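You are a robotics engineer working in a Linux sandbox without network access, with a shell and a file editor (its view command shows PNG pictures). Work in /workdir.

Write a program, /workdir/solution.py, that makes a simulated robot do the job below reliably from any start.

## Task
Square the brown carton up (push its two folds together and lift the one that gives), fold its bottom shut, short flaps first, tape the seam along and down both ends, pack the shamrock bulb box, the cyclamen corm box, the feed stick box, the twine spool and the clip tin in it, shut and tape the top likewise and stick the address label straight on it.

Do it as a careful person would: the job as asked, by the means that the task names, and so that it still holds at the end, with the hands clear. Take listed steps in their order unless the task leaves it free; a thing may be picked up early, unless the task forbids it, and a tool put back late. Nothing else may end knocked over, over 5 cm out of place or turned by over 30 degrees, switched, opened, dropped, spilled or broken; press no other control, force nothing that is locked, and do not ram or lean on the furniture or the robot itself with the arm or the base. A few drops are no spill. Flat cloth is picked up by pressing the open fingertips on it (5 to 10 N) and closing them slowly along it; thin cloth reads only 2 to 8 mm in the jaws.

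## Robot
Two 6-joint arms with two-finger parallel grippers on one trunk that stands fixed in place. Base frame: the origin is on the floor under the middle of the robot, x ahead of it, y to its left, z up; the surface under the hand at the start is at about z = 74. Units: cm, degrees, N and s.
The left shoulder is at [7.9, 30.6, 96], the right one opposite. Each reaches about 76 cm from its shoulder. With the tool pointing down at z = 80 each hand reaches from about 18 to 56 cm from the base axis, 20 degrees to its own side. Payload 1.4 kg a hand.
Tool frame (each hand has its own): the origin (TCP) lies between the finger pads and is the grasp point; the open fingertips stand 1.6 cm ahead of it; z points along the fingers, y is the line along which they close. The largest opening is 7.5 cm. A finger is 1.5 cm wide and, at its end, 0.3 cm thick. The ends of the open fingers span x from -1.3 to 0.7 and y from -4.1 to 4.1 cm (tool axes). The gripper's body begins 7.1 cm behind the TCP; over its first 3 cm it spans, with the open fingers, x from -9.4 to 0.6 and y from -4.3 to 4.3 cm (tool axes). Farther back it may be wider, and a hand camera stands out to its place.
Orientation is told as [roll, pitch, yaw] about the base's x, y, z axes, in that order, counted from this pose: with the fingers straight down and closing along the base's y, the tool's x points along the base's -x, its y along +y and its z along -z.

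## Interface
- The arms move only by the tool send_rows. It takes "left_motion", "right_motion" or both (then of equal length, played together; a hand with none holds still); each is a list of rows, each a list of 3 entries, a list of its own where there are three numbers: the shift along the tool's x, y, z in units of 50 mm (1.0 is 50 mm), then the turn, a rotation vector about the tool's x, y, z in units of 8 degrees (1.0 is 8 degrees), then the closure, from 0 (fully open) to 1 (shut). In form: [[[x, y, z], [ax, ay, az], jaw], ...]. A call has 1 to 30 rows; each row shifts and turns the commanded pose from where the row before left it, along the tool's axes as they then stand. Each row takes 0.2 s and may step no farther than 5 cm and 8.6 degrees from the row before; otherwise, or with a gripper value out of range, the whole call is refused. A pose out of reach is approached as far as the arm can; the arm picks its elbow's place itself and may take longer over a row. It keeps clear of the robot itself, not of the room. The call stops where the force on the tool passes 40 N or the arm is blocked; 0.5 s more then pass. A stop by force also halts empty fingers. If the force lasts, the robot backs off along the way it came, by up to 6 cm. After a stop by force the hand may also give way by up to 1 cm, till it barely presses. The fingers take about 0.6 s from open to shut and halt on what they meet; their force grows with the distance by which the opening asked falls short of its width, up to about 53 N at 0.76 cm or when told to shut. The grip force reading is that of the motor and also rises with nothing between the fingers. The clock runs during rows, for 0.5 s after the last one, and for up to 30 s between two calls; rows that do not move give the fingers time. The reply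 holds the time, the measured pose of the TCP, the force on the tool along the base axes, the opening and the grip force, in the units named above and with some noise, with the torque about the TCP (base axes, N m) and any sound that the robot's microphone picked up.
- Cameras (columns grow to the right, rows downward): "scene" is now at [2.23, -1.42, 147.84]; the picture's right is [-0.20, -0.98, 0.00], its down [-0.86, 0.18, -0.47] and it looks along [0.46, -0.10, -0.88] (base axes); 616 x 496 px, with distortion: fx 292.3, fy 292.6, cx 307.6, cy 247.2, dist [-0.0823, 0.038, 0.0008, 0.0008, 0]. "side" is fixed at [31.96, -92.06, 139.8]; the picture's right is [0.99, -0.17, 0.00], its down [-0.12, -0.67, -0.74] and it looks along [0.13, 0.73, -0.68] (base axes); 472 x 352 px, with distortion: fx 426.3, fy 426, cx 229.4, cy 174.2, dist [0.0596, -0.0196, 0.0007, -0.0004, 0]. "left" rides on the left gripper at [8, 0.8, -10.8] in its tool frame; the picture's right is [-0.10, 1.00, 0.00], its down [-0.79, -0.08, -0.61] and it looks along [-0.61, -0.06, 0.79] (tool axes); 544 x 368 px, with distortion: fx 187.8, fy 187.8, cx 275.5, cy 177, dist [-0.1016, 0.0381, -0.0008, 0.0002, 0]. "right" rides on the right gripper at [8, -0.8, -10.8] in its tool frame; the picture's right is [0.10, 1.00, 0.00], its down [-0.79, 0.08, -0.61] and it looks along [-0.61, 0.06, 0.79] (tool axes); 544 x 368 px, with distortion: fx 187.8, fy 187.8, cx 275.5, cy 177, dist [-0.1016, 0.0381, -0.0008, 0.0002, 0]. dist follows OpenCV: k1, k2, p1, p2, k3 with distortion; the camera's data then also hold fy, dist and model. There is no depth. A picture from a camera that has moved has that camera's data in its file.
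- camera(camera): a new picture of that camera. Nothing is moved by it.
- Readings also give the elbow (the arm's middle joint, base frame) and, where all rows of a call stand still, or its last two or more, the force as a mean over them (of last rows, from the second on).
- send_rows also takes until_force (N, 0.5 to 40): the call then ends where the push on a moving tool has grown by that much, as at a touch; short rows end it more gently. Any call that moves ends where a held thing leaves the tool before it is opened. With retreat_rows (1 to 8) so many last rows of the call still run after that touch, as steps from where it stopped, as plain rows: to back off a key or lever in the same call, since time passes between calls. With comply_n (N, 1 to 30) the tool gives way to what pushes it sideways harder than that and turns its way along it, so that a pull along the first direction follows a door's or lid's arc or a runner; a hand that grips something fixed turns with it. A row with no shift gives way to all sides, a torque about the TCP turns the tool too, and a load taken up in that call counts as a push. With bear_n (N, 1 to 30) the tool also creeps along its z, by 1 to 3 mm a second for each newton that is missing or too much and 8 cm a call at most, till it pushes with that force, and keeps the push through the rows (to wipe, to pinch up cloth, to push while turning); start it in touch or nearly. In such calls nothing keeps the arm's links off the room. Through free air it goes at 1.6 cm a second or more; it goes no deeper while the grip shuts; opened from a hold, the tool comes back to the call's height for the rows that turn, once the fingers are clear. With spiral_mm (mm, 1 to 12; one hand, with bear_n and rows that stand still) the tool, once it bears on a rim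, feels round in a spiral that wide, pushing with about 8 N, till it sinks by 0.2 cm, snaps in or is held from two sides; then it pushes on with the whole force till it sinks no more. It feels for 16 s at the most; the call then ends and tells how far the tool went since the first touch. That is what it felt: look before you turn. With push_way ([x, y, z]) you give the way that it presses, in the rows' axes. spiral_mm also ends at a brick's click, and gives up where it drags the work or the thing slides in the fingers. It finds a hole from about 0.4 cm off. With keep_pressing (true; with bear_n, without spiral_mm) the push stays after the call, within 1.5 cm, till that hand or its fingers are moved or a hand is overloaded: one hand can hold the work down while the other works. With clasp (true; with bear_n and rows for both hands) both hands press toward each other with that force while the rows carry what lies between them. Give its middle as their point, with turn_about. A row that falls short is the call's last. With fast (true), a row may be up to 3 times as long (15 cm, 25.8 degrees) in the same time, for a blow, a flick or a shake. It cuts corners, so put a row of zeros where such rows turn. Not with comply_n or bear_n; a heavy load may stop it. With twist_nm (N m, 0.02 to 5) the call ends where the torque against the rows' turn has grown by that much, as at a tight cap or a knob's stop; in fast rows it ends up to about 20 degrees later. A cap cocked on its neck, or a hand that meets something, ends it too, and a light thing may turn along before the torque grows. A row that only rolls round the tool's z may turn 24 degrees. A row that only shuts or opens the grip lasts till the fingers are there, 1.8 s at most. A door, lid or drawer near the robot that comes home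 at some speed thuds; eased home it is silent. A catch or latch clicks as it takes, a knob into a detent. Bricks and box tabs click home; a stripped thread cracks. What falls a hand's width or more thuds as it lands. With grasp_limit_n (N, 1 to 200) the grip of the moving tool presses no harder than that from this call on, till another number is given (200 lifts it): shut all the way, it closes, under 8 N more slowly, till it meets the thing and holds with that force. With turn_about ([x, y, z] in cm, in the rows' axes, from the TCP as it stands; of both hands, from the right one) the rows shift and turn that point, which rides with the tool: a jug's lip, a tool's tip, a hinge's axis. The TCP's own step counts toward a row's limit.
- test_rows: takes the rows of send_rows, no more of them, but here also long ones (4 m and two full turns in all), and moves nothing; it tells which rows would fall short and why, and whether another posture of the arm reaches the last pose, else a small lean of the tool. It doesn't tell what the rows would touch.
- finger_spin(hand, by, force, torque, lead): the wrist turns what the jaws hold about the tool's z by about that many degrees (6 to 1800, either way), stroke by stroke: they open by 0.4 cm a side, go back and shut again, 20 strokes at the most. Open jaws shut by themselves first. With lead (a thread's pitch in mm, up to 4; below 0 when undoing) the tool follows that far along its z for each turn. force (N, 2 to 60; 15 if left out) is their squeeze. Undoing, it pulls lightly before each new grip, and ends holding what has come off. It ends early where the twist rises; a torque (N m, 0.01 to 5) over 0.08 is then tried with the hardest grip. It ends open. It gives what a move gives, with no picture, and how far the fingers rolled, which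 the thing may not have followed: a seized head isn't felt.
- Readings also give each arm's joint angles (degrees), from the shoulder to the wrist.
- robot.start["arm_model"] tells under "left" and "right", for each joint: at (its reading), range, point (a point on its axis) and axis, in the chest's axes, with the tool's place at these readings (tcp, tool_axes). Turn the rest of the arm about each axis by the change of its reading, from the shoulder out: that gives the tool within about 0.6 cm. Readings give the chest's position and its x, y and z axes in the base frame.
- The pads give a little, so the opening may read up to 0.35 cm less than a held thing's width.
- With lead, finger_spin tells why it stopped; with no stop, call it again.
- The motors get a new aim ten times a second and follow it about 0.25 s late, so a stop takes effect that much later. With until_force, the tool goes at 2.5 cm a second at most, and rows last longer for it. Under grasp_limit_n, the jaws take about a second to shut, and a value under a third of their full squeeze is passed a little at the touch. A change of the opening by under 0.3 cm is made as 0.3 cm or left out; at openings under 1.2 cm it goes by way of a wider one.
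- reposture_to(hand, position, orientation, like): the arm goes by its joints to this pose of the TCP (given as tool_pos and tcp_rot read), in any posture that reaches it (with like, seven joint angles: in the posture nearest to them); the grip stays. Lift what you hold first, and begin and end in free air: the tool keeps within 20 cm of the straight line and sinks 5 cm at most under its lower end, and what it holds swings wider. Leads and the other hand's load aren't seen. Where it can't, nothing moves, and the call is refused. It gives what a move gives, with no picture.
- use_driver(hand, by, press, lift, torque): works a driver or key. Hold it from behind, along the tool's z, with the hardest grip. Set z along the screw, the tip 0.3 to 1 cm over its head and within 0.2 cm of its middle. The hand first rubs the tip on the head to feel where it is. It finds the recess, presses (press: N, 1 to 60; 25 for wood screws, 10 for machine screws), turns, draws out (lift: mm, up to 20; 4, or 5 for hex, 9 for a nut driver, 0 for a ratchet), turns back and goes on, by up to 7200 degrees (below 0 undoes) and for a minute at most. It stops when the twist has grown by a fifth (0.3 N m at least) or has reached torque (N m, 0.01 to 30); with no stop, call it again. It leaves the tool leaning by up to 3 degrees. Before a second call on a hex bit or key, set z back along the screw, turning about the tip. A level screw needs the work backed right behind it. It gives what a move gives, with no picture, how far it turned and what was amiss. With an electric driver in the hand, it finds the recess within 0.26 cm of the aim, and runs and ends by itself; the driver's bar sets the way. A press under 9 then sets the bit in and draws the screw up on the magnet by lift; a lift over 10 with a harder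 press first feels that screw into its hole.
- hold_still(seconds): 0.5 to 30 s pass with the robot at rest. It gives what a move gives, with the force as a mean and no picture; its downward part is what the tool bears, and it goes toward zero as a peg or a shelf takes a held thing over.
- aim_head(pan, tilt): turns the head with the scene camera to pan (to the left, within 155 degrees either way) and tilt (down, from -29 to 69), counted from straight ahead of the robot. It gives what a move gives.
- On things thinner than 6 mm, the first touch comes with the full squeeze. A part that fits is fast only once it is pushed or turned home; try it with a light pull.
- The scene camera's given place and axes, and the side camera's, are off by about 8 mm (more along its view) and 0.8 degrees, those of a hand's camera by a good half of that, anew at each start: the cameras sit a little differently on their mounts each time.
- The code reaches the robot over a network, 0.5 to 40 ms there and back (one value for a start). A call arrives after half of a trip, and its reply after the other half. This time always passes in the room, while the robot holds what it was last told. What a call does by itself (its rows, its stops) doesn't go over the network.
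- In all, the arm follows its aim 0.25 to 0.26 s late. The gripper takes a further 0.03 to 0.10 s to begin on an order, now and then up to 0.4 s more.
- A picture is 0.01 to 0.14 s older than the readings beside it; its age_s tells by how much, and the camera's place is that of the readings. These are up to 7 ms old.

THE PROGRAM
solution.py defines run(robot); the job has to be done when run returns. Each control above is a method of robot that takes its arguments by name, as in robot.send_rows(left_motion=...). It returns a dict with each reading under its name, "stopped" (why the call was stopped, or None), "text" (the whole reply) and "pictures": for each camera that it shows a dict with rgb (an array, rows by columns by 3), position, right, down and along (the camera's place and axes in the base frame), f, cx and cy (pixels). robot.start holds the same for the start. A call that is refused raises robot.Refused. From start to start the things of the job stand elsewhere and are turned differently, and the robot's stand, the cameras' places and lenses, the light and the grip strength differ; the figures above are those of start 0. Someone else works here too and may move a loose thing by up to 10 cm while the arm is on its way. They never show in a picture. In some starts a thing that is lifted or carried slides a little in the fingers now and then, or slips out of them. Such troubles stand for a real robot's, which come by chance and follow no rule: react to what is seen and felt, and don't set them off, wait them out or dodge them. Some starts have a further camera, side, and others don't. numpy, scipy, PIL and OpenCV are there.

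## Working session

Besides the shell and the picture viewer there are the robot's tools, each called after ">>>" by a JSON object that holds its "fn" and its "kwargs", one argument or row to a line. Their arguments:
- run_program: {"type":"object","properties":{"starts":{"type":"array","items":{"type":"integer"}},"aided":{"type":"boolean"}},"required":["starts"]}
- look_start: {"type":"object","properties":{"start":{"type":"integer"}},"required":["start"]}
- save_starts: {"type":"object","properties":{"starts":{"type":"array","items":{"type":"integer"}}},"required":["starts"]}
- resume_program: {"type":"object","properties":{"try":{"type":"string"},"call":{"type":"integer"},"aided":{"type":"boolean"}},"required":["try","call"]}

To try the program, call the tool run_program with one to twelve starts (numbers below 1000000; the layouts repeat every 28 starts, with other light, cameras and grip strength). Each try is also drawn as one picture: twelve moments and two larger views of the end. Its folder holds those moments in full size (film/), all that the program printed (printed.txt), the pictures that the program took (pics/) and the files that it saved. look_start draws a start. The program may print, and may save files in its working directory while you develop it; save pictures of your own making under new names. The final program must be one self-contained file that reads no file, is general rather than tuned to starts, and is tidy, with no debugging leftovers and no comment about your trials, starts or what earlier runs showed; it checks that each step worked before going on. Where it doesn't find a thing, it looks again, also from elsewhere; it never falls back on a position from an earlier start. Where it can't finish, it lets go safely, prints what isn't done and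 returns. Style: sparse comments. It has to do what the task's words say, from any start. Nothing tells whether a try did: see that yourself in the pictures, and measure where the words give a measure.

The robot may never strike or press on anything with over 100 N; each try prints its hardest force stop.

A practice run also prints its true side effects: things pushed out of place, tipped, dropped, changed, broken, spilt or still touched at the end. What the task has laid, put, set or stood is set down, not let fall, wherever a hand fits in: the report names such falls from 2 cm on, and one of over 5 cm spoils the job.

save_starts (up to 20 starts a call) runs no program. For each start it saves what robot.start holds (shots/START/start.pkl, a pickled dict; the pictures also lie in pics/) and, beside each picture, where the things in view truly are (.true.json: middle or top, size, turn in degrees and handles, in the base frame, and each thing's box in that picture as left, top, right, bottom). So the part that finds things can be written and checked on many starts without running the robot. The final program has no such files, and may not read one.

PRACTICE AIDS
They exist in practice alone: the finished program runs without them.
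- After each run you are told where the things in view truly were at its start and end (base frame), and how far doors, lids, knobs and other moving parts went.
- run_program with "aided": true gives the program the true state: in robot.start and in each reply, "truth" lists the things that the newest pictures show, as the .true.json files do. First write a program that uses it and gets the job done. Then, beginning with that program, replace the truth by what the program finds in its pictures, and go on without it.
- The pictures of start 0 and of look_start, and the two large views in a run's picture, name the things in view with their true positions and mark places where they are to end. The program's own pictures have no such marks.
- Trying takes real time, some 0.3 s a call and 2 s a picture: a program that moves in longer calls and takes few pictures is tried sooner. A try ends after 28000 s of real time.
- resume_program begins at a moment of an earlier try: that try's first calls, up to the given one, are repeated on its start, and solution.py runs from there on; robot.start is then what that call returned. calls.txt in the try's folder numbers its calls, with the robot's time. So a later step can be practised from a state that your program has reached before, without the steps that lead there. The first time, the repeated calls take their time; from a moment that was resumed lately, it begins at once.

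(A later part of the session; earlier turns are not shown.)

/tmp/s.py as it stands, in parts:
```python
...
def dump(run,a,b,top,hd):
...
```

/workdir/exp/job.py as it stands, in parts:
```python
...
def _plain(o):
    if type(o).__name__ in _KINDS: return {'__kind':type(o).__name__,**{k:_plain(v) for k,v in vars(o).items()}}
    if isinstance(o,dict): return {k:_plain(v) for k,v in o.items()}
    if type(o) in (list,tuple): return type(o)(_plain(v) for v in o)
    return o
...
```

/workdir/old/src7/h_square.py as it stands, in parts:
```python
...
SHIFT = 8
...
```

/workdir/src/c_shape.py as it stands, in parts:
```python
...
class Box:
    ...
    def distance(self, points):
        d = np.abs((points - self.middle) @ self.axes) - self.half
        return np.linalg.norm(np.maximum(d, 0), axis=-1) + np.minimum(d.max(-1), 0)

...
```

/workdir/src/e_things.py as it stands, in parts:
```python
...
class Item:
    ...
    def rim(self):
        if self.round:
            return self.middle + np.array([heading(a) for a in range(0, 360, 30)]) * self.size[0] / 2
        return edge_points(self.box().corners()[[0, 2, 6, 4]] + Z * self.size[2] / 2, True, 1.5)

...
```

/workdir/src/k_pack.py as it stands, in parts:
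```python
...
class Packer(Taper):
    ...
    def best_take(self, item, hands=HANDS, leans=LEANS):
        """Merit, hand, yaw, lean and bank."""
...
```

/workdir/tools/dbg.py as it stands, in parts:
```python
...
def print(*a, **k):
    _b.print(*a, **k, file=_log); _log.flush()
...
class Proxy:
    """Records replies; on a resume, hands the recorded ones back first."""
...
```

View /workdir/v/a.png

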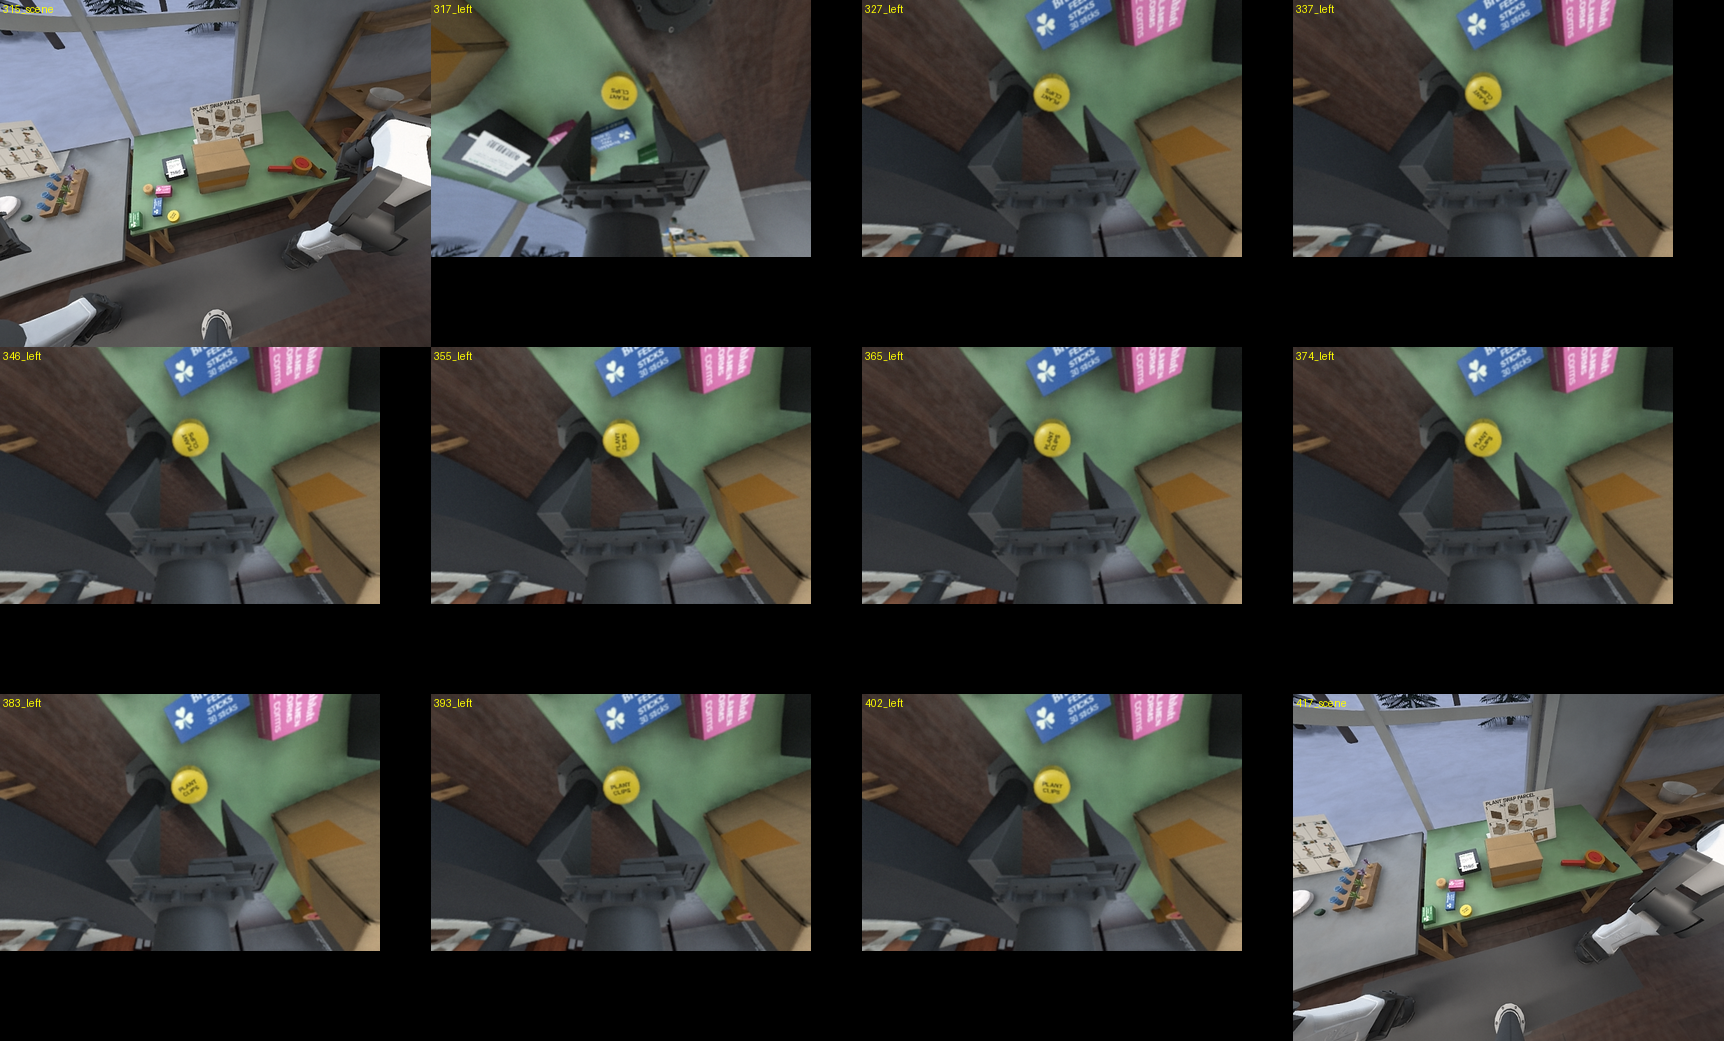

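```bash
cd /workdir && cat src/*.py | cmp - solution.py && cmp solution.py old/final_133.py && echo same && wc solution.py && grep -n "def shift_one" -A75 src/k_pack.py
```

```text
same
  2628  16778 130813 solution.py
197:    def shift_one(self, names, zones, free):
198-        """Moves the easiest of these items; where none can be had, one that lies next to them."""
199-        takes = sorted(((min(self.best_take(self.items[name])[0], 1) - self.items[name].middle[0] / 500, name)
200-                        for name in names), reverse=True)
201-        merit, name = takes[0]
202-        if merit < 0.2:
203-            if any(self.drag(self.items[name]) for _, name in takes):
204-                return
205-            beside = [i for i in self.items.values()
206-                      if i.name not in self.packed and np.linalg.norm(i.middle - self.items[name].middle) < 16]
207-            zones = zones + [Box(self.items[name].middle, np.eye(3), (16, 16, 16))]
208-            name = max(beside, key=lambda i: self.best_take(i)[0]).name
209-        item = self.items[name]
210-        self.relay(item, zones, slots_for(item, free))
211-
212-    def in_the_way(self, zones, margin):
213-        return [name for name, item in self.items.items()
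214-                if name not in self.packed and any(z.distance(item.rim()).min() < margin for z in zones)]
215-
216-    def clear(self, zones, margin=1.7):
217-        """Gives True if anything had to be moved."""
218-        for count in range(12):
219-            blocking = self.in_the_way(zones, margin)
220-            if not blocking:
221-                return count > 0
222-            self.shift_one(blocking, zones, SLOTS)
223-        raise Failed("the work place could not be cleared")
224-
225-    def make_way(self, item, slots):
226-        """Where other items fill all places that this one could be packed from, clears the best of these places."""
227-        take, boxes = self.best_take(item), self.room.boxes
228-        if take[0] < 0.2:
229-            return
230-        there = self.free_place(item, take, [], slots, 2.1)
231-        if there is None or self.best_packing(there, slots)[0] < 0.4:
232-            self.room.forget("item")
233-            there = self.free_place(item, take, [], slots, 2.1)
234-            self.room.boxes = boxes
235-            if there:
236-                self.clear([zone(there.middle, there.yaw, 0, 0, 9, 10)])
237-
238-    def pack_item(self, name):
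239-        for _ in range(10):
240-            if name in self.packed:
241-                return
242-            item, free = self.items[name], self.free_slots()
243-            merit, slot, yaw, lean = self.best_packing(item, slots_for(item, free))
244-            if merit < 0.3:
245-                self.make_way(item, slots_for(item, free))
246-                self.shift_one([name], [], free)
247-                continue
248-            self.rest("left")
249-            if self.pick("right", item, yaw, lean):
250-                self.stow(item, slot, lean)
251-                self.see_carton()
252-        raise Failed(f"the {name} is not packed")
253-
254-    def pack(self):
255-        for name in ITEMS:
256-            self.pack_item(name)
257-        self.room.forget("item")
```

```bash
cd /workdir && grep -nE "open\(|pickle|truth|imwrite|\.save\(|np\.load|np\.save|import " solution.py | head -40; grep -c "#" solution.py; python3 -c "import ast;ast.parse(open('solution.py').read());print('ok')"
```

```text
6:import re
7:from contextlib import suppress
8:from functools import cached_property, lru_cache, partial
9:from itertools import product
11:import cv2
12:import numpy as np
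13:from scipy.optimize import least_squares
14:from scipy.spatial.distance import cdist
15:from scipy.spatial.transform import Rotation
18
ok
```

```bash
cd /workdir && sed -n 1,196p src/k_pack.py
```

```text
# ---- Packing ----

# Along the seam, across it, the end that the fingers lean to, their leans and bank, and the colours of what goes there.
SLOTS = [(6.4, 4.4, 1, (31, 35, 27), 18, "green pink"), (-6.5, 4.4, -1, (31, 35, 27), 18, "blue"),
         (6.8, -2.2, 1, (31, 35, 27), -2, "green pink"),
         (-7.5, -1.9, -1, (37, 35), -2, "tan yellow"), (-0.9, -1.5, -1, (0, 5), 1, "tan yellow")]
LEANS = (0, 15, 30, 40, 50)


def zone(spot, way, s, t, length, width):
    axes = turn(Z, way)
    return Box(vec(*spot[:2], TABLE) + axes @ vec(s, t, 0), axes, (length, width, 60))


def slots_for(item, free):
    return [slot for slot in free if ITEMS[item.name][0] in slot[5]]


class Packer(Taper):
    def fit(self, hand, item):
        """A function that tells how well the hand fits at the item: positive where it reaches and is clear."""
        arm = self.rig.arms[hand]
        gaps = self.room.checker(hand, min(7.5, item.size[1] + 2.2), ("table", "item " + item.name),
                                 self.carton.panels(), ())
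        overhead = self.room.boxes["feeder label"].distance(item.rim()).min()

        def merit(yaw, lean, bank=0.0):
            p, R = item.grip(yaw, lean, bank)
            spare = min(arm.reach(p + Z * up, R) for up in (0, 5)) - 8
            return spare if spare < 0 else min(spare / 5, 2.5, gaps(arm.joints(p, R))[1].min() - 0.4, 3 * overhead - 1)
        return merit

    def pick(self, hand, item, yaw, lean, bank=0.0):
        """Gives False where the item has gone elsewhere or stays behind."""
        rig, room, name = self.rig, self.room, item.name
        p, R = item.grip(yaw, lean, bank)
        skew = 0 if item.round else abs(wrap(yaw - item.yaw, 180))
        jaw = jaw_for(item.size[1] + 2.2 + skew / 10)
        self.go(hand, p + Z * 7, R, jaw, 2)
        self.look_again(hand, name, partial(self.see_item, name), item.middle)
        seen = self.items[name]
        turned = 0 if item.round else wrap(seen.yaw - item.yaw, 180)
        p, R = seen.grip(yaw + turned, lean, bank)
        if np.linalg.norm(rig.goal[hand][0] - p - Z * 7) > 2 or abs(turned) > 12:
            return False
        self.must({hand: [(p + Z * 4.5, R), (p,)]}, step=1.2)
        self.must({hand: [(p, R, 1)]}, grasp_limit_n=SOFT_GRIP)
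        if not -0.8 < rig.opening(hand) - item.size[1] < 0.9 + skew / 12 + abs(bank) / 15:
            self.must({hand: [(p, R, jaw), (p + Z * 7,)]}, step=2)
            self.tumbled.add(name)
            return False
        room.forget("item " + name)
        self.take_up(hand, name, (seen.box().corners() - p) @ R, partial(self.set_down, hand, seen, p, R))
        self.must({hand: [(p + Z * 5,)]}, step=1.5)
        return True

    def release(self, hand, item):
        self.unload(hand)
        self.note(item)
        self.must({hand: [(None, None, jaw_for(self.rig.opening(hand) + 1.2))]})

    def set_down(self, hand, item, p, R):
        self.go(hand, p + Z * 5, R, wanted=2)
        self.must({hand: [(p - Z * 0.3,), ()]}, step=0.8)
        self.release(hand, item)
        self.must({hand: [(p + Z * 7,)]}, step=2)

    def best_packing(self, item, slots):
        """Merit, slot, and the right hand's yaw and lean at the item."""
        merit = self.fit("right", item)
        options = [(merit(yaw, lean) - 0.3 * rank, slot, yaw, lean) for slot in slots
                   for rank, lean in enumerate(slot[3]) for yaw in item.yaws()]
        return max(options, key=lambda option: option[0])

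    def stow(self, item, slot, lean):
        """Lowers the held item along the carton's middle, then aslant to its place."""
        rig, carton = self.rig, self.carton
        ex, ey, _ = carton.frame()
        placed = item.at(carton.middle + ex * slot[0] + ey * slot[1], bearing(ex * slot[2]), TABLE + 2 * CARD)
        p, R = placed.grip(placed.yaw, lean)
        foot = R.T @ (placed.middle - p - Z * placed.size[2] / 2)
        ground = p + R @ foot + Z * abs(sin(slot[4])) * item.size[1] / 2
        # A finger may brush the near wall, but the wrist has to pass the far flap.
        panels = carton.but(middle=carton.middle - ey * 0.4).panels()
        p, R, _ = self.room.ease("right", ground, turn(ex, slot[4]) @ R, foot, item.size[1] + 1, (2, 4, 6), wanted=1.0,
                                 skip=("table", "item"), extra=panels, other=())
        inward = -ey * ((p - carton.middle) @ ey) * 0.85
        tips = [p + inward * min(up / 12, 1) + Z * up for up in (21.5, 17, 12, 7)]
        poses = self.room.stroke("right", tips, [R], [panels] * 4, point=np.zeros(3), opening=item.size[1],
                                 wanted=1.5, other=())
        self.go("right", *poses[0], wanted=2)
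        poses.append((p + inward * 0.2 + Z * 3.5, R))
        if rig.follow({"right": poses[1:]}, step=1.5):
            rig.follow({"right": [(p - Z * 0.3,), ()]}, step=0.7)
        height = rig.pose("right")[0][2]
        if height < p[2] + 4.3 and not self.slipped("right"):
            self.packed[item.name] = slot
            self.release("right", placed)
        self.must({"right": [pose for pose in poses[:0:-1] if pose[0][2] > height] + poses[:1]}, step=2)
        if item.name not in self.packed:
            raise Failed(f"the {item.name} did not go in")

    def best_take(self, item, hands=HANDS, leans=LEANS):
        """Merit, hand, yaw, lean and bank."""
        best = (-np.inf,)
        twists = [(0, 0)] if item.round else list(product((0, 10, -10, 20, -20), (0, 12, -12)))
        for hand in hands:
            merit = self.fit(hand, item)
            for lean, (skew, bank), yaw in product(leans, twists, item.yaws()):
                loss = abs(skew) / 16 + abs(bank) / 12 + lean / 100 + 0.3 * (hand == "right")
                if 2.5 - loss > best[0]:
                    best = max(best, (merit(yaw + skew, lean, bank) - loss, hand, yaw + skew, lean, bank))
        return best

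    def free_slots(self):
        return [slot for slot in SLOTS if slot not in self.packed.values()]

    def neighbours(self, item):
        return [box for key, box in self.room.boxes.items()
                if key not in ("table", "item " + item.name)] + self.carton.panels()

    def free_place(self, item, take, zones, slots, space):
        """Outside the zones and, if it can be, where the right hand packs the item from."""
        _, hand, _, lean, bank = take
        others = self.neighbours(item)

        def gap(points):
            return min([box.distance(points).min() + 2.1 - space
                        for box in others] + [zone.distance(points).min() for zone in zones])

        spots = [vec(x, y, TABLE + 2) for x in np.arange(self.table[0] + 3, 70, space + 0.4)
                 for y in np.arange(self.table[1] - 3, -18, -space - 0.4)]
        best = (-np.inf, None)
        for spot in sorted((s for s in spots if gap(s) > 4.2), key=lambda s: np.linalg.norm(s - shoulder("right"))):
            far = np.linalg.norm(spot - shoulder("right")) / 25
            if best[0] > 2.4 - far:
                break
            for there in (item.at(spot, to) for to in range(-180, 180, 20)):
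                clear = gap(there.rim())
                if clear > 2.1 and self.overhang(there.rim()) < -0.3:
                    merit = min(self.fit(hand, there)(there.yaw, lean, bank), 1.5, clear / 2.5)
                    if merit > -0.3 and merit + 1 - far > best[0]:
                        merit += np.clip(self.best_packing(there, slots[:1])[0], 0, 1) - far
                        best = max(best, (merit, there), key=lambda option: option[0])
        return best[1]

    def relay(self, item, zones, slots):
        takes = sorted((self.best_take(item, [hand], [lean]) for hand in HANDS for lean in LEANS), reverse=True)
        for space, take in product((2.1, 1), [take for take in takes if take[0] >= min(takes[0][0], 0.2)]):
            there = self.free_place(item, take, zones, slots, space)
            if there:
                break
        else:
            raise Failed(f"no place was found to set the {item.name}")
        _, hand, yaw, lean, bank = take
        self.rest(HANDS[hand == "left"])
        if self.pick(hand, item, yaw, lean, bank):
            self.set_down(hand, there, *there.grip(there.yaw, lean, bank))
        self.rest("right")

    def drag(self, item):
        """Shifts an item that cannot be gripped, with a fingertip behind it or on it. False if there is no way."""
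        others = self.neighbours(item)
        now = np.array([box.distance(item.rim()).min() for box in others])
        for far, way in product((5, 8, 12, 16), map(heading, sorted(range(-180, 180, 20), key=lambda a: -abs(a)))):
            ends = item, item.at(item.middle + way * far, item.yaw)
            swept = np.vstack([item.rim() + way * s for s in np.arange(1, far + 0.5)])
            if self.overhang(swept) > -1.5:
                continue
            if any(box.distance(swept).min() < min(gap, 1.5)
                   for box, gap in zip(others, now)) or self.best_take(ends[1])[0] < 1:
                continue
            back, half = ((item.middle - item.rim()) @ way).max() + 1.3, item.size[2] / 2
            styles = ((Z * half - way, (15, 30), 8, 1), (Z * (1.2 - half) - way * back, (20, 35, 55), 90, 0))
            for (offset, leans, play, press), hand in product(styles, HANDS):
                out = heading(bearing(item.middle - shoulder(hand)))
                choices = [R for lean in leans for R in spun(out * sin(lean) - Z * cos(lean), -Z, (0, 90, -90))]
                start, end = self.room.stroke(hand, [at.middle + offset for at in ends], choices,
                                              [self.carton.panels() + [at.box()] for at in ends],
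                                              stiff=(0.6, 0.6, 0.3), wanted=1.5, play=play,
                                              skip=("item " + item.name,), other=())
                if self.room.cost < 3:
                    self.rest(HANDS[hand == "left"])
                    self.go(hand, start[0] + Z * 5, start[1], 1, 1.5)
                    down, pull = (-Z * 5 * press, TIP), ((way * 2 - Z * 5) * press, TIP)
                    path = [start, (*start, 1, down), (*start, 1, pull), end, (*end, 1, NO_PUSH), (end[0] + Z * 5,)]
                    self.must({hand: path}, step=0.7)
                    self.note(ends[1])
                    self.tumbled.add(item.name)
                    self.rest(hand)
                    self.seek(item.name, partial(self.see_item, item.name), ends[1].middle, far + 3)
                    return True
        return False
```

```bash
cd /workdir && ls; ls -d */137* 2>/dev/null; cat tools/mk.sh; cat tools/tr.sh; cat src/m_job.py
```

```text
__pycache__
exp
log.txt
old
pics
runs
shots
solution.py
src
start0
tools
v
runs/137_start258
runs/137_start260
runs/137_start261
runs/137_start262
runs/137_start263
runs/137_start264
runs/137_start265
runs/137_start267
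runs/137_start269
runs/137_start270
runs/137_start272
runs/137_start273
shots/137
#!/bin/bash
# usage: mk.sh experiment.py [run_dir call]  -> solution.py = src/* + dbg + experiment (+ replay)
cd /workdir
cat src/*.py tools/devcal.py tools/dbg.py $1 > solution.py
SRC=None; N=0
if [ -n "$2" ]; then SRC="'$(ls -d /workdir/runs/$2*)'"; N=$3; fi
cat >> solution.py <<X

_run = run
def run(robot):
    try: _run(Proxy(robot, $SRC, $N))
    except Exception: print(_tb.format_exc())
X
python3 -m py_compile solution.py
#!/bin/bash
# tr.sh run : troubles of each start
cd /workdir; for d in $(ls -d runs/$1_start* | sort -t t -k3 -n); do echo "${d##*start}: $(awk '/^#[0-9]+ /{n=$1} /^=== STEP/{s=$3} /^Trouble|slipped|^=== (DONE|GAVE)|Error/{sub(/^Trouble in [^:]*: /,""); printf "[%s%s] %s ",s,n,substr($0,1,'${W:-70}')}' $d/log.txt)"; done


# ---- The job ----

PACK_WAY = -80


def tape_way(spot):
    """The gun has to pass the left arm, so the seam points nearly at that shoulder."""
    return bearing(vec(*spot, 0) - shoulder("left")) + np.interp(spot[1], (-32, -24), (1, 4))


def fold_way(spot):
    """The right fingers still stand square enough to the end wall to hold the limp tube."""
    return np.interp(spot[1], (-28, -24, -19), (-93, -85, PACK_WAY))


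def roll_way(spot):
    """Both hands can stand square to the end walls."""
    return -92 + 0.9 * min(spot[1] + 19, 0)


def work_zones(spot):
    return [zone(spot, way, 0, 0, 24.7, 18) for way in (fold_way(spot), tape_way(spot))]


def roll_zones(spot):
    return [zone(spot, roll_way(spot), 0, 0, 24.7, 27.6)]


def packing_zones(spot):
    return [zone(spot, PACK_WAY, 0, 0, 24.7, 18), zone(spot + vec(2, 0), roll_way(spot), 0, 0, 24.7, 18)]


def left_hand_zones(spot):
    """Room at the left end wall, while that does not put the carton out of the left arm's reach."""
    return [zone(spot, -90, -18, 0, 13, 8)] if spot[1] > -28 else []


class Job(Labeller):
    def __init__(self, robot):
        super().__init__(robot)
        self.zones, self.unfound = [], {}

    def prepare(self):
        self.survey()
        boxes, front = self.room.boxes, self.table[0]
        points = np.vstack([edge_points(boxes[key].corners()[[0, 2, 6, 4]], True)
                            for key in ("feeder", "feeder label")])

        def beside_feeder(x, zones):
            return next(vec(x, y)
                        for y in np.arange(-17, -90, -1) if min(z.distance(points).min() for z in zones((x, y))) > 3.5)

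        self.roll_spot = beside_feeder(max(44, front + 17), roll_zones)
        self.spot = beside_feeder(max(43.5, front + 10), work_zones)
        if self.spot[1] < -24:
            self.spot = beside_feeder(max(41, front + 10), work_zones)
        self.pack_spot = beside_feeder(max(41, front + 8), lambda spot: packing_zones(spot) + left_hand_zones(spot))
        self.zones = roll_zones(self.roll_spot) + work_zones(self.spot) + packing_zones(self.pack_spot)
        self.parking = self.parking_place(self.zones + [boxes["poster"]])

    def open_up(self):
        slides = 0
        for _ in range(10):
            if self.carton.shear > 89 - 6 * self.overfolds:
                return
            flat = self.opening_place((7 if self.cracks < 2 else 2.5) + 3 * slides)
            foot, way = flat.wall(0)[0], bearing(flat.axes[:, 0])
            swept = swept_zones([pose[:2] for pose in self.bracing(flat, skip=("item",))[0]], 0)
            self.clear(self.zones + swept + [zone(foot, way, 8.5, 0, 40, 26)])
            if flat is self.carton:
                if self.gun_gap(self.gun) < 1 and self.gun_gap(self.parking) > 2.8:
                    self.move_gun(self.parking)
                self.square()
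                slides = 0
            else:
                self.slide(flat)
                slides += 1
        raise Failed("the carton does not open")

    def landing_cost(self, roll, spot):
        _, poses, opening, cost = self.clasp_plan(spot, roll_way(spot), roll, 2)
        blocking = self.in_the_way(swept_zones(poses["left"], opening), 0.8)
        return cost + 0.2 * np.linalg.norm(spot - self.pack_spot) + 4 * len(blocking)

    def stand(self, stance):
        """Rolls the carton a quarter turn at a time, well away from the table's edge."""
        for _ in range(5):
            if self.carton.stance == stance:
                return
            self.bring(self.roll_spot, roll_way(self.roll_spot), 3)
            roll = max((90, -90), key=lambda a: self.carton.rolled(a).axes[:, 2] @ (Z * stance + X * 0.5))
            spot = self.roll_spot
            if self.carton.rolled(roll).stance == UPRIGHT:
                spots = [self.pack_spot + (dx, dy) for dy in (0, -5, -10)
                         for dx in (2, 5) if not dy or self.pack_spot[1] + dy > -33]
                spot = min(spots, key=partial(self.landing_cost, roll))
            self.carry(spot, roll_way(spot), roll, 2)
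        raise Failed("the carton was not turned")

    def set_up(self, stance, within=2.0):
        self.stand(stance)
        self.bring(*((self.pack_spot, PACK_WAY) if stance == UPRIGHT else (self.spot, fold_way(self.spot))), within)

    def fold_flaps(self, stance, peak):
        for fold in (partial(self.fold_short, peak), self.fold_near):
            self.set_up(stance, 3.5)
            fold()

    def tape_seam(self, stance):
        if stance not in self.taped:
            self.stand(stance)
            self.move_gun(self.parking)
            self.bring(self.spot, tape_way(self.spot), 1.5)
            (self.hold_down if self.carton.shut else self.hold_shut)()
            if not any(self.take_gun(WORK_GRIP) for _ in range(2)):
                raise Failed("the tape gun was not at its place")
            self.tape()
            self.lay_gun(self.parking)
        self.see_carton()

    def return_gun(self):
        """The arm may not reach the very place with the gun's weight in hand."""
        if self.home is not None:
            nearer = vec(*unit(shoulder("right")[:2] - self.home[:2]), 0)
            offsets = ((0, 0), (1.8, 0), (1.8, -17), (1.8, 17), (2.8, -21), (2.8, 21))
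            self.move_gun(*(self.home + nearer * far + Z * angle for far, angle in offsets), far=3.8, angle=24)
            self.rest("right")

    def steps(self):
        def closing(end, stance, peak):
            return [(f"folding the {end} flaps", partial(self.fold_flaps, stance, peak)),
                    (f"shutting and taping the {end}", partial(self.tape_seam, stance))]

        return [("finding the things", self.prepare), ("squaring the carton", self.open_up),
                ("standing the carton up", partial(self.set_up, BOTTOM_UP)), *closing("bottom", BOTTOM_UP, 130),
                ("turning the carton over", partial(self.set_up, UPRIGHT)), ("packing", self.pack),
                *closing("top", UPRIGHT, 126),
                ("sticking the label on", self.label), ("putting the tape gun back", self.return_gun)]

    def let_go(self, keep=None):
        """Stops all pressing, sets down what is held and takes the hands away."""
        rig = self.rig
        for hand in HANDS:
            if self.slipped(hand):
                self.unfound[self.loads[hand][0]] = rig.pose(hand)[0]
                self.unload(hand)
            rig.sync(hand)
        rig.follow({hand: [()] for hand in HANDS})
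        for hand in set(HANDS) - set(self.loads):
            p, R, jaw, _ = rig.goal[hand]
            if jaw == 1 and rig.opening(hand) > 0.12:
                rig.move(hand, jaw=jaw_for(rig.opening(hand) + 1.5))
                rig.move(hand, p - R[:, 2] * 4.5, step=1)
            elif p[2] < TABLE + 16:
                rig.move(hand, p + Z * 2.5 - R[:, 2] * 1.5, step=1)
        if self.carton:
            carton = self.carton
            if carton.stance and carton.stance not in self.taped:
                self.carton = carton.folded(dict(enumerate(np.minimum(carton.flaps[carton.upper], (45, 80, 45, 80)))))
            with suppress(Failed):
                self.find_carton()
        for name, _, put_back in list(self.loads.values()):
            if name != keep:
                put_back()
        self.rest(*sorted(HANDS, key=lambda hand: -rig.goal[hand][0][2]))

    def find_carton(self):
        """In whatever way it may have come to lie."""
        carton = self.carton
        if carton.limp and carton.stance == LYING:
            self.see_tube(carton, (carton.shear, 2, 25, 55, 88))
        else:
            folds = [(0, 0, 0, 0), (90, 90, 90, 90)] + [(a, 80, b, 80) for a, b in product((0, 32, 53), repeat=2)]
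            sprung = [carton.folded(dict(enumerate(angles)))
                      for angles in folds if carton.stance and carton.stance not in self.taped]
            self.see_carton(*(carton.rolled(angle) for angle in (0, 90, -90)), *sprung, reach=8)

    def recover(self):
        self.let_go(keep="label")
        if not self.zones:
            return
        self.rest(*HANDS, poses=ASIDE)
        self.find_carton()
        cam = self.rig.look("scene")
        if "tape gun" not in self.unfound:
            self.see_gun(cam, self.gun, 15)
        for name, item in list(self.items.items()):
            if name not in self.packed and name not in self.unfound:
                self.see_item(name, cam, item.middle, 12)
        for name, place in list(self.unfound.items()):
            self.find_fallen(name, place, cam)
            del self.unfound[name]

    def find_fallen(self, name, place, cam):
        self.tumbled.add(name)
        if name == "tape gun":
            self.seek(name, self.see_gun, vec(*place[:2], 0), 30, cam)
            if self.gun_edge:
                self.tip_gun()
                self.seek(name, self.see_gun, self.gun, 25)
            if self.gun_edge:
                raise Failed("the tape gun stands on edge")
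            self.tumbled.remove(name)
        elif name in ITEMS:
            inside = np.abs((place - self.carton.middle) @ self.carton.axes[:, :2]) < (LONG / 2 + 2, WIDE / 2 + 2)
            if self.carton.stance == UPRIGHT and inside.all() and not self.see_item(name, cam, place, 30):
                self.packed[name] = slots_for(self.items[name], self.free_slots())[0]
            else:
                self.seek(name, partial(self.see_item, name), place, 30, cam)

    def attempt(self, name, step):
        for tries in range(8):
            try:
                if tries:
                    self.recover()
                step()
                return True
            except Exception as trouble:
                print(f"Trouble in {name}: {trouble}.")
        with suppress(Exception):
            self.let_go()
        return False


def run(robot):
    job = Job(robot)
    *steps, tidying = job.steps()
    while steps and job.attempt(*steps[0]):
        steps.pop(0)
    if not job.attempt(*tidying):
        steps.append(tidying)
    if steps:
        print("Not done: " + "; ".join(name for name, _ in steps) + ".")
    else:
        print("The parcel is packed, taped and labelled.")
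```

```bash
cd /workdir && cat runs/137_start264/printed.txt; ls runs/137_start264; wc -l runs/137_start264/calls.txt; head -5 runs/137_start264/calls.txt | cut -c1-200; cat exp/job.py; cat tools/dbg.py | head -120; grep -n "self.clear(" src/*.py
```

```text
Trouble in turning the carton over: the work place could not be cleared.
The parcel is packed, taped and labelled.
calls.txt
film
film.png
pics
printed.txt
solution.py
665 runs/137_start264/calls.txt
1 1.2 s aim_head
2 5.3 s send_rows
3 9.2 s send_rows
4 13.2 s send_rows
5 17.0 s send_rows

import sys as _sys
_KINDS={c.__name__:c for c in (Box,Carton,Item,Arm)}
def _plain(o):
    if type(o).__name__ in _KINDS: return {'__kind':type(o).__name__,**{k:_plain(v) for k,v in vars(o).items()}}
    if isinstance(o,dict): return {k:_plain(v) for k,v in o.items()}
    if type(o) in (list,tuple): return type(o)(_plain(v) for v in o)
    return o
def _live(o):
    if isinstance(o,dict) and '__kind' in o:
        x=object.__new__(_KINDS[o['__kind']]); x.__dict__.update({k:_live(v) for k,v in o.items() if k!='__kind'}); return x
    if isinstance(o,dict): return {k:_live(v) for k,v in o.items()}
    if type(o) in (list,tuple): return type(o)(_live(v) for v in o)
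    return o
def save_job(job,step):
    d=dict(v=2,step=step,job={k:v for k,v in vars(job).items() if k not in('rig','room')},rig={k:v for k,v in vars(job.rig).items() if k not in('robot','last')},room={k:v for k,v in vars(job.room).items() if k!='rig'})
    _pk.dump(_plain(d),open(f'state{Proxy.me.n}.pkl','wb'))
def load_job(job):
    import os,shutil,glob
    px=Proxy.me
    have=[int(os.path.basename(f)[5:-4]) for f in glob.glob(px.source+'/state*.pkl')]
    for k in have:
        if k<px.upto: shutil.copy(f'{px.source}/state{k}.pkl','.')
    have=[k for k in have if k<=px.upto]
    if not have: return 0
    n=max(have); d=_live(_pk.load(open(f'{px.source}/state{n}.pkl','rb')))
    for rec in px.old[1:n+1]:
        _pk.dump(rec,px.out)
        if rec[0]!='camera': job.rig.last=px.unpack(rec[2])
    px.n=n; px.newest=px.unpack(px.old[n][2])
    if n==px.upto: print("======== live from",n)
    vars(job).update({k:v for k,v in d["job"].items() if k!="cam"}); vars(job.rig).update(d['rig']); vars(job.room).update(d['room'])
    return d['step'] if 'v' in d else [0,1,2,3,3,4,5,6,7,7,8,9,10][d['step']]
def _where():
    f=_sys._getframe(2); names=[]
    while f and len(names)<3:
        n=f.f_code.co_name
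        if n not in('follow','must','move','travel','<dictcomp>','<listcomp>','<genexpr>','run','roll','_w') and not n.startswith('_'): names.append(n)
        f=f.f_back
    return '<'.join(names[:2])
def _spy(cls,name,after):
    old=getattr(cls,name)
    def _w(self,*a,**k):
        r=old(self,*a,**k); after(self,r,*a,**k); return r
    setattr(cls,name,_w)
def _played(rig,r,tracks,options):
    t=f"#{Proxy.me.n} {rig.last['clock']:.0f}s {_where()}"
    for h in tracks:
        p,R=rig.pose(h)
        t+=f" | {h[0]} p{p.round(1)} e{(p-tracks[h][-1][0]).round(1)} a{np.linalg.norm(rotvec(R@tracks[h][-1][1].T)):.0f} F{rig.force(h).round(0)} o{rig.opening(h)}"
    print(t)
_spy(Rig,'play',_played)
_track=track; _fits=[]
def track(*a):
    r=_track(*a); _fits.append(f'{r[1]:.2f}/{r[2]:.2f}'); return r
def _carton(job,r,*a,**k):
    print(f"#{Proxy.me.n} SEE {_where()} carton {r.middle.round(1)} way {bearing(r.axes[:,0]):.1f} shear {r.shear:.0f} fits {' '.join(_fits)}"); _fits.clear()
    if any('carton' in t['name'] and 'inside' not in t['name'] for t in Proxy.me.newest.get('truth',[])): true_carton(r)
_spy(Eyes,'see_carton',_carton)
def _tt(name):
    t=T(name); return '' if not t else f" TRUE {t.get('centre',t.get('top'))} y{t.get('yaw')} t{t.get('tilt')}"
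def _item(job,r,name,cam,*a):
    i=job.items.get(name); print(f"#{Proxy.me.n} SEE {name} by {cam.name}: "+(f"{i.middle.round(1)} y{i.yaw:.0f}" if r else 'NOT FOUND')+_tt(name))
_spy(Eyes,'see_item',_item)
_spy(Eyes,'see_gun',lambda job,r,cam,*a: print(f"#{Proxy.me.n} SEE gun by {cam.name}: {job.gun.round(1) if r else 'NOT FOUND'}"+_tt('red tape gun')))
_spy(Eyes,'see_feeder',lambda job,r,cam,*a: print(f"#{Proxy.me.n} SEE feeder by {cam.name}: {job.feeder.round(1) if r else 'NOT FOUND'}"+_tt('address label')))
_fl=find_label
def find_label(cam,pinch,way,*a):
    r=_fl(cam,pinch,way,*a); print(f"#{Proxy.me.n} SEE label expected {pinch.round(1)} {way:.1f}: "+(f"{r[0].round(1)} {r[1]:.1f}" if r else 'NOT FOUND')+_tt('address label')); return r
_fr=find_roller
def find_roller(cam,middle,axes):
    r=_fr(cam,middle,axes); j=_JOB[0]; ex,ey,top=j.carton.frame(); F=np.column_stack([ex,ey,Z]); t=T('red tape gun')
    print(f"#{Proxy.me.n} SEE roller model {((middle+axes@ROLLER-top)@F).round(1)} seen {None if r is None else ((r-top)@F).round(1)} middle {((middle-top)@F).round(1)}"+(f" TRUE {((vec(*t['centre'])-top)@F).round(1)}" if t else '')); return r
_JOB=[]
_get=Proxy.__getattr__
def _loud(self,name):
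    call=_get(self,name)
    def _c(**k):
        r=call(**k)
        if name!='camera':
            e=extra(r)
            if e or r.get('stopped'): print(f"     >> #{self.n}",r.get('stopped') or '',e[:300])
        return r
    return _c
Proxy.__getattr__=_loud
UPTO=99
def run(robot):
    job=Job(robot); _JOB.append(job); first=load_job(job) if robot.source else 0
    for i,(name,step) in enumerate(job.steps()):
        if i<first: continue
        if not job.loads: save_job(job,i)
        if i>=UPTO: break
        print(f"=== STEP {i} {name} at call {Proxy.me.n} clock {job.rig.last['clock']:.0f} cpu {_time.process_time():.0f}")
        if not job.attempt(name,step): print('=== GAVE UP',name); return
    print(f"=== DONE at call {Proxy.me.n} clock {job.rig.last['clock']:.0f}")

def to_rpy(R): return Rotation.from_matrix(R @ DOWN).as_euler("xyz", degrees=True)

# ---- debugging helpers (development only)
import time as _time
np.set_printoptions(precision=2, suppress=True, linewidth=200)
_SKIP = ("_tool_pos","_tcp_rot","_ft_force","_torque","_opening","_gripper_force","_joint angles","_elbow","chest ","head pan","clock","joints allow","mean force","stops so far")
def extra(r):
    return " | ".join(l for l in r["text"].split("\n") if not any(s in l for s in _SKIP))
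def show(rig, tag, hands=HANDS):
    r = rig.last
    for h in hands:
        p, R = rig.pose(h)
        print(f"#{Proxy.me.n} {tag} {h[0]} p{p.round(1)} e{(p-rig.goal[h][0]).round(1)} rpy{to_rpy(R).round(0)} er{rotvec(R@rig.goal[h][1].T).round(1)} F{rig.force(h).round(1)} m{margin(h,*rig.reading(h)):.0f} o{rig.opening(h)}")
    e = extra(r)
    if e or r["stopped"]: print("     >>", r["stopped"], e[:400])
def truth(rig, key="carton", full=False):
    out=[]
    for t in Proxy.me.newest.get("truth", []):
        if key in t["name"]:
            n=t["name"].replace("brown carton","C")
            if full: print("   ", t)
            elif "now" in t: out.append(f"{n.replace(' bottom flap','-B').replace(' top flap','-T')}={t['now']:.0f}")
            else: out.append(f"{n}@{t.get('centre',t.get('top'))} y{t.get('yaw')} t{t.get('tilt')}")
    if out: print("     T:", "; ".join(out))
import builtins as _b
_log = open("log.txt", "w")
def print(*a, **k):
    _b.print(*a, **k, file=_log); _log.flush()
import pickle as _pk, traceback as _tb
class Proxy:
    """Records replies; on a resume, hands the recorded ones back first."""
    def __init__(self, robot, source=None, upto=0):
        self.robot, self.n, self.old, self.upto = robot, 0, [], upto
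        self.out = open("rec.pkl", "wb"); self.source=source
        if source:
            try:
                with open(source + "/rec.pkl", "rb") as f:
                    for _ in range(upto + 1): self.old.append(_pk.load(f))
            except FileNotFoundError: self.old = [("hold_still", {}, self.pack(robot.hold_still(seconds=0.5)))] * (upto + 1)
            self.Refused = robot.Refused if robot else Exception
            self.start = self.unpack(self.old[0][2]); _pk.dump(self.old[0], self.out)
        else:
            self.Refused = robot.Refused
            self.start = robot.start; _pk.dump(("start", {}, self.pack(robot.start)), self.out)
        Proxy.me = self; self.newest = self.start
    def pack(self, r):
        r = dict(r); r["pictures"] = {k: dict(v, rgb=cv2.imencode(".png", np.ascontiguousarray(v["rgb"]))[1]) for k, v in r.get("pictures", {}).items()}
        return r
    def unpack(self, r):
        r = dict(r); r["pictures"] = {k: dict(v, rgb=cv2.imdecode(v["rgb"], 1)) for k, v in r["pictures"].items()}
        return r
    def __getattr__(self, name):
        def call(**k):
            if self.n < self.upto:
                self.n += 1
                rec = self.old[self.n]
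                if rec[0] != name: raise RuntimeError(f"replay differs at {self.n}: {rec[0]} vs {name}")
                for key in k:
                    if key.endswith("motion"):
                        a, b = ([r[0] + r[1] + [r[2]] for r in d.get(key, [])] for d in (k, rec[1]))
                        if np.shape(a) != np.shape(b) or np.abs(np.sum(a, 0) - np.sum(b, 0)).max() > 0.03: print("!! replay rows differ at", self.n)
                _pk.dump(rec, self.out)
                if self.n == self.upto: print("======== live from", self.n)
                self.newest = self.unpack(rec[2]); return self.newest
            if self.robot is None: raise SystemExit("end of record")
            r = getattr(self.robot, name)(**k)
            self.n += 1
            _pk.dump((name, k, self.pack(r)), self.out); self.out.flush()
            self.newest = r
            return r
        return call

def devcal(rig,start):
    for h in HANDS: rig.arms[h].errors=np.array(DEVCAL[f"{start}{h}"]); rig.sync(h)
def T(name):
    for t in Proxy.me.newest.get("truth", []):
        if t["name"]==name: return t

CAM_AT=vec(8,0,-10.8); CAM_WAY=unit(vec(-.2,0,.98))
def observe(room,hand,eye,target):
    best=None
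    for a in range(0,360,10):
        d=unit(target-eye); C=aim(d,turn(d,a)@np.cross(d,Z+vec(.01,0,0))); R=C@aim(CAM_WAY,X).T; p=eye-R@CAM_AT
        m=min(room.rig.arms[hand].reach(p,R),25,room.gap(hand,p,R)*4)
        if best is None or m>best[0]: best=(m,p,R)
    print('observe',best[0]); room.travel(hand,*best[1:])
def room4(rig):
    room=Room(rig)
    room.boxes['table']=Box((65,-15,70),np.eye(3),(70,120,8))
    room.boxes['feeder']=Box((61,14,77.8),np.eye(3),(15,12,7.6))
    room.boxes['poster']=Box((80,-20,90),np.eye(3),(16,50,34))
    room.boxes['items']=Box((53,27,76),np.eye(3),(38,32,4))
    return room
def report(room,hand,poses,tag=''):
    print(tag,hand,f'cost {room.cost:.1f} margins',[round(room.rig.arms[hand].reach(p,R)) for p,R in poses],'z',poses[0][1][:,2],poses[-1][1][:,2],'x',poses[0][1][:,0],poses[-1][1][:,0])
def poses_of(poses,jaw=None,pushes=None,point=vec(0,0,1.6)):
    return [(p,R,jaw,None if pushes is None else (pushes[i],point)) for i,(p,R) in enumerate(poses)]
def true_carton(guess):
    obs=[];a=guess.shear;fl=guess.flaps.copy();W=('front','right','back','left')
    for t in Proxy.me.newest.get("truth", []):
        w=t['name'].split()
        if t['name']=='brown carton': obs.append((None,0,t['centre']))
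        elif 'carton' in w and w[-1]=='wall':
            obs.append((None,W.index(w[2]),t['centre'])); a=180-t['now'] if w[2]=='back' else t['now']
        elif 'carton' in w and w[-1]=='flap':
            e=int(w[3]=='top'); fl[e,W.index(w[2])]=t['now']; obs.append((e,W.index(w[2]),t['pivot']))
    def make(x): return Carton(guess.middle+x[:3],from_rotvec(x[3:6])@guess.axes,a,fl)
    def f(x):
        c=make(x); return np.r_[np.concatenate([(c.wall(i)[0] if e is None else c.flap(e,i)[0])-p for e,i,p in obs]),x*.002]
    r=least_squares(f,np.zeros(6)); c=make(r.x)
    print(f"     carton {c.middle.round(1)} moved{r.x[:3].round(1)} turned{r.x[3:].round(0)} shear {a:.0f} flaps {fl.round().astype(int).tolist()} ({len(obs)} parts, res {np.abs(r.fun).max():.1f})")
    return c

TABLES={0:(30,-95),4:(30,-75),12:(35,-90)}
def room_true(rig,start):
    room=Room(rig); x,y=TABLES[start]; tr={t['name']:t for t in rig.robot.start['truth']}
    room.boxes['table']=Box((x+35,y+60,70),np.eye(3),(70,120,8))
    room.boxes['poster']=Box((x+50,y+55,90),np.eye(3),(16,60,34))
    for k,t in tr.items():
src/h_square.py:266:            if self.clear(self.zones + swept_zones(poses["left"], opening), 0.8):
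src/k_pack.py:236:                self.clear([zone(there.middle, there.yaw, 0, 0, 9, 10)])
src/m_job.py:71:            self.clear(self.zones + swept + [zone(foot, way, 8.5, 0, 40, 26)])
```

```bash
cd /workdir && sed -n 225,300p src/h_square.py && cp exp/job.py exp/job264.py && cat >> exp/job264.py <<'X'
UPTO=7
_so=Packer.shift_one
def _shift(self,names,zones,free):
    print(f"#{Proxy.me.n} SHIFT", {n:(self.items[n].middle.round(1).tolist(), round(self.best_take(self.items[n])[0],2), round(min([z.distance(self.items[n].rim()).min() for z in zones]+[99]),1)) for n in self.items if n not in self.packed}, names)
    _pk.dump(_plain(dict(names=names,zones=zones,free=free,job={k:v for k,v in vars(self).items() if k not in('rig','room')},rig={k:v for k,v in vars(self.rig).items() if k not in('robot','last')},room={k:v for k,v in vars(self.room).items() if k!='rig'})),open(f'shift{Proxy.me.n}.pkl','wb'))
    return _so(self,names,zones,free)
Packer.shift_one=_shift
X
tools/mk.sh exp/job264.py
```

```text
        keep it square. Fingers hold on a wall only while they are nearly level.
        Gives the carton's states, the hands' poses, the left opening and a cost."""
        room, carton = self.room, self.carton
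        start = bearing(carton.axes[:, 0])
        square = 92 + np.clip(0.5 * (90 - carton.shear), -6, 6) if carton.limp else 90.0
        states = [carton] * 2
        for s in np.linspace(0, 1, 7):
            state = carton.but(shear=carton.shear + (square - carton.shear) * min(2 * s, 1)).rolled(roll * s)
            states.append(state.at(carton.middle + (vec(*place, 0) - carton.middle) * s,
                                   start + wrap(way - start) * s).on_table(lift))
        states += [states[-1].on_table(-0.2), states[-1].on_table()]
        ups = np.sign(np.round(carton.axes[2] + states[-1].axes[2]))
        scenes, frames = [c.panels() for c in states], [c.frame() for c in states]
        low = carton.stance == UPRIGHT and not roll and not self.packed
        away = np.r_[1, np.zeros(len(states) - 2), 1]
        tips = {h: [c.wall(i)[0] - c.wall(i)[1] * 4.5 * ups[1] + c.axes[:, 2] * (1.5 + low) * ups[2]
                    + c.wall(i)[2] * (CARD / 2 + 3 * off) + Z * 2.5 * off
                    for c, off in zip(states, away)] for h, i in zip(HANDS, (3, 1))}
        if low:
            choices = [[aim(ex * cos(30) - Z * sin(30), ey * side) for ex, ey, _ in frames] for side in (-1, 1)]
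            left = room.stroke("left", tips["left"], choices, scenes, stiff=(3, 1, 1), play=8, other=())
        else:
            sides = [side for side in (Z, -Z, Y, -Y)[:2 if carton.limp else 4]
                     if max(c.axes[2] @ side for c in states) < 0.3]
            choices = [[aim(-c.wall(3)[2], c.axes @ side) for c in states] for side in sides]
            left = room.stroke("left", tips["left"], choices, scenes, opening=CLASP, stiff=(30, 0.8, 30),
                               play=15 if roll else 30, slack=2, dip=9, other=())
        cost = room.cost
        for rises, more in (((22, 10), dict(play=10, dip=10)), ((40, 65, 90), dict(play=30))):
            choices = [[aim(-ex, Z * sin(a) - ey * cos(a)) @ turn(Y, -27) for ex, ey, _ in frames] for a in rises]
            right = room.stroke("right", tips["right"], choices, scenes, point=FRONT, stiff=(3, 0.8, 1), slack=0,
                                other=(), **more)
            if roll or room.cost < 8:
                break
        return states, {"left": left, "right": right}, CLASP * (not low), cost + room.cost

    def carry(self, place, way, roll=0, lift=1.2):
        """Takes the carton between both hands, rolls it about its seam and sets it down with the seam a given way."""
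        rig = self.rig
        for _ in range(5):
            states, poses, opening, _ = self.clasp_plan(place, way, roll, lift)
            if self.clear(self.zones + swept_zones(poses["left"], opening), 0.8):
                continue
            force = 8.5 if roll else 13 if not opening else 11 if self.packed else 7
            squeeze = np.array([c.axes[:, 0] for c in states[1:-1]]) * force
            paths = {"left": pressed(poses["left"][1:-1], jaw_for(opening), squeeze),
                     "right": pressed(poses["right"][1:-1], 1, -squeeze)}
            for h in HANDS:
                self.go(h, *poses[h][0], paths[h][0][2])
            if moved(self.carton, self.see_carton()) < 1:
                break
        else:
            raise Failed("the carton does not stay where it is")
        self.must({h: [paths[h][0][:3]] for h in HANDS}, step=0.7)
        self.must({h: [(None, None, None, (paths[h][0][3][0] * k / 5, TIP)) for k in range(1, 6)] for h in HANDS})
        for first, last in ((1, 4), (4, 6), (6, 8)):
            self.must({h: paths[h][first:last] for h in HANDS}, step=1.0, spin=4)
            tips = [p + R @ TIP for p, R in map(rig.pose, HANDS)]
            if (tips[1] - tips[0]) @ states[last].axes[:, 0] < LONG - 3:
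                print("The carton has slipped from the hands.")
                break
        else:
            self.must({h: paths[h][-1:] for h in HANDS}, step=0.5)
            last = len(states) - 1
        self.must({h: [(None, None, None, (rig.goal[h][3][0] * k / 4, TIP)) for k in (3, 2, 1, 0)] for h in HANDS})
        out = {h: states[last].axes[:, 0] * side for h, side in zip(HANDS, (-1, 1))}
        self.must({h: [(rig.goal[h][0] + out[h] * 1.5,), (rig.goal[h][0] + out[h] * 3 + Z * 2.5,)]
                   for h in HANDS}, step=0.8)
        ends = (states[-1], states[0]) if roll else states[-1:]
        self.see_carton(*(c.but(shear=90.0).at(states[last].middle, bearing(states[last].axes[:, 0])) for c in ends))

    def bring(self, place, way, within=2.0):
        """Shifts the carton, lifted only while it stands on open flaps. Packed, it would drift in one long turn."""
        swing = wrap(way - bearing(self.carton.axes[:, 0]))
        if self.packed and abs(swing) > 22:
            self.carry(place, way - swing / 2, 0, 0)
```

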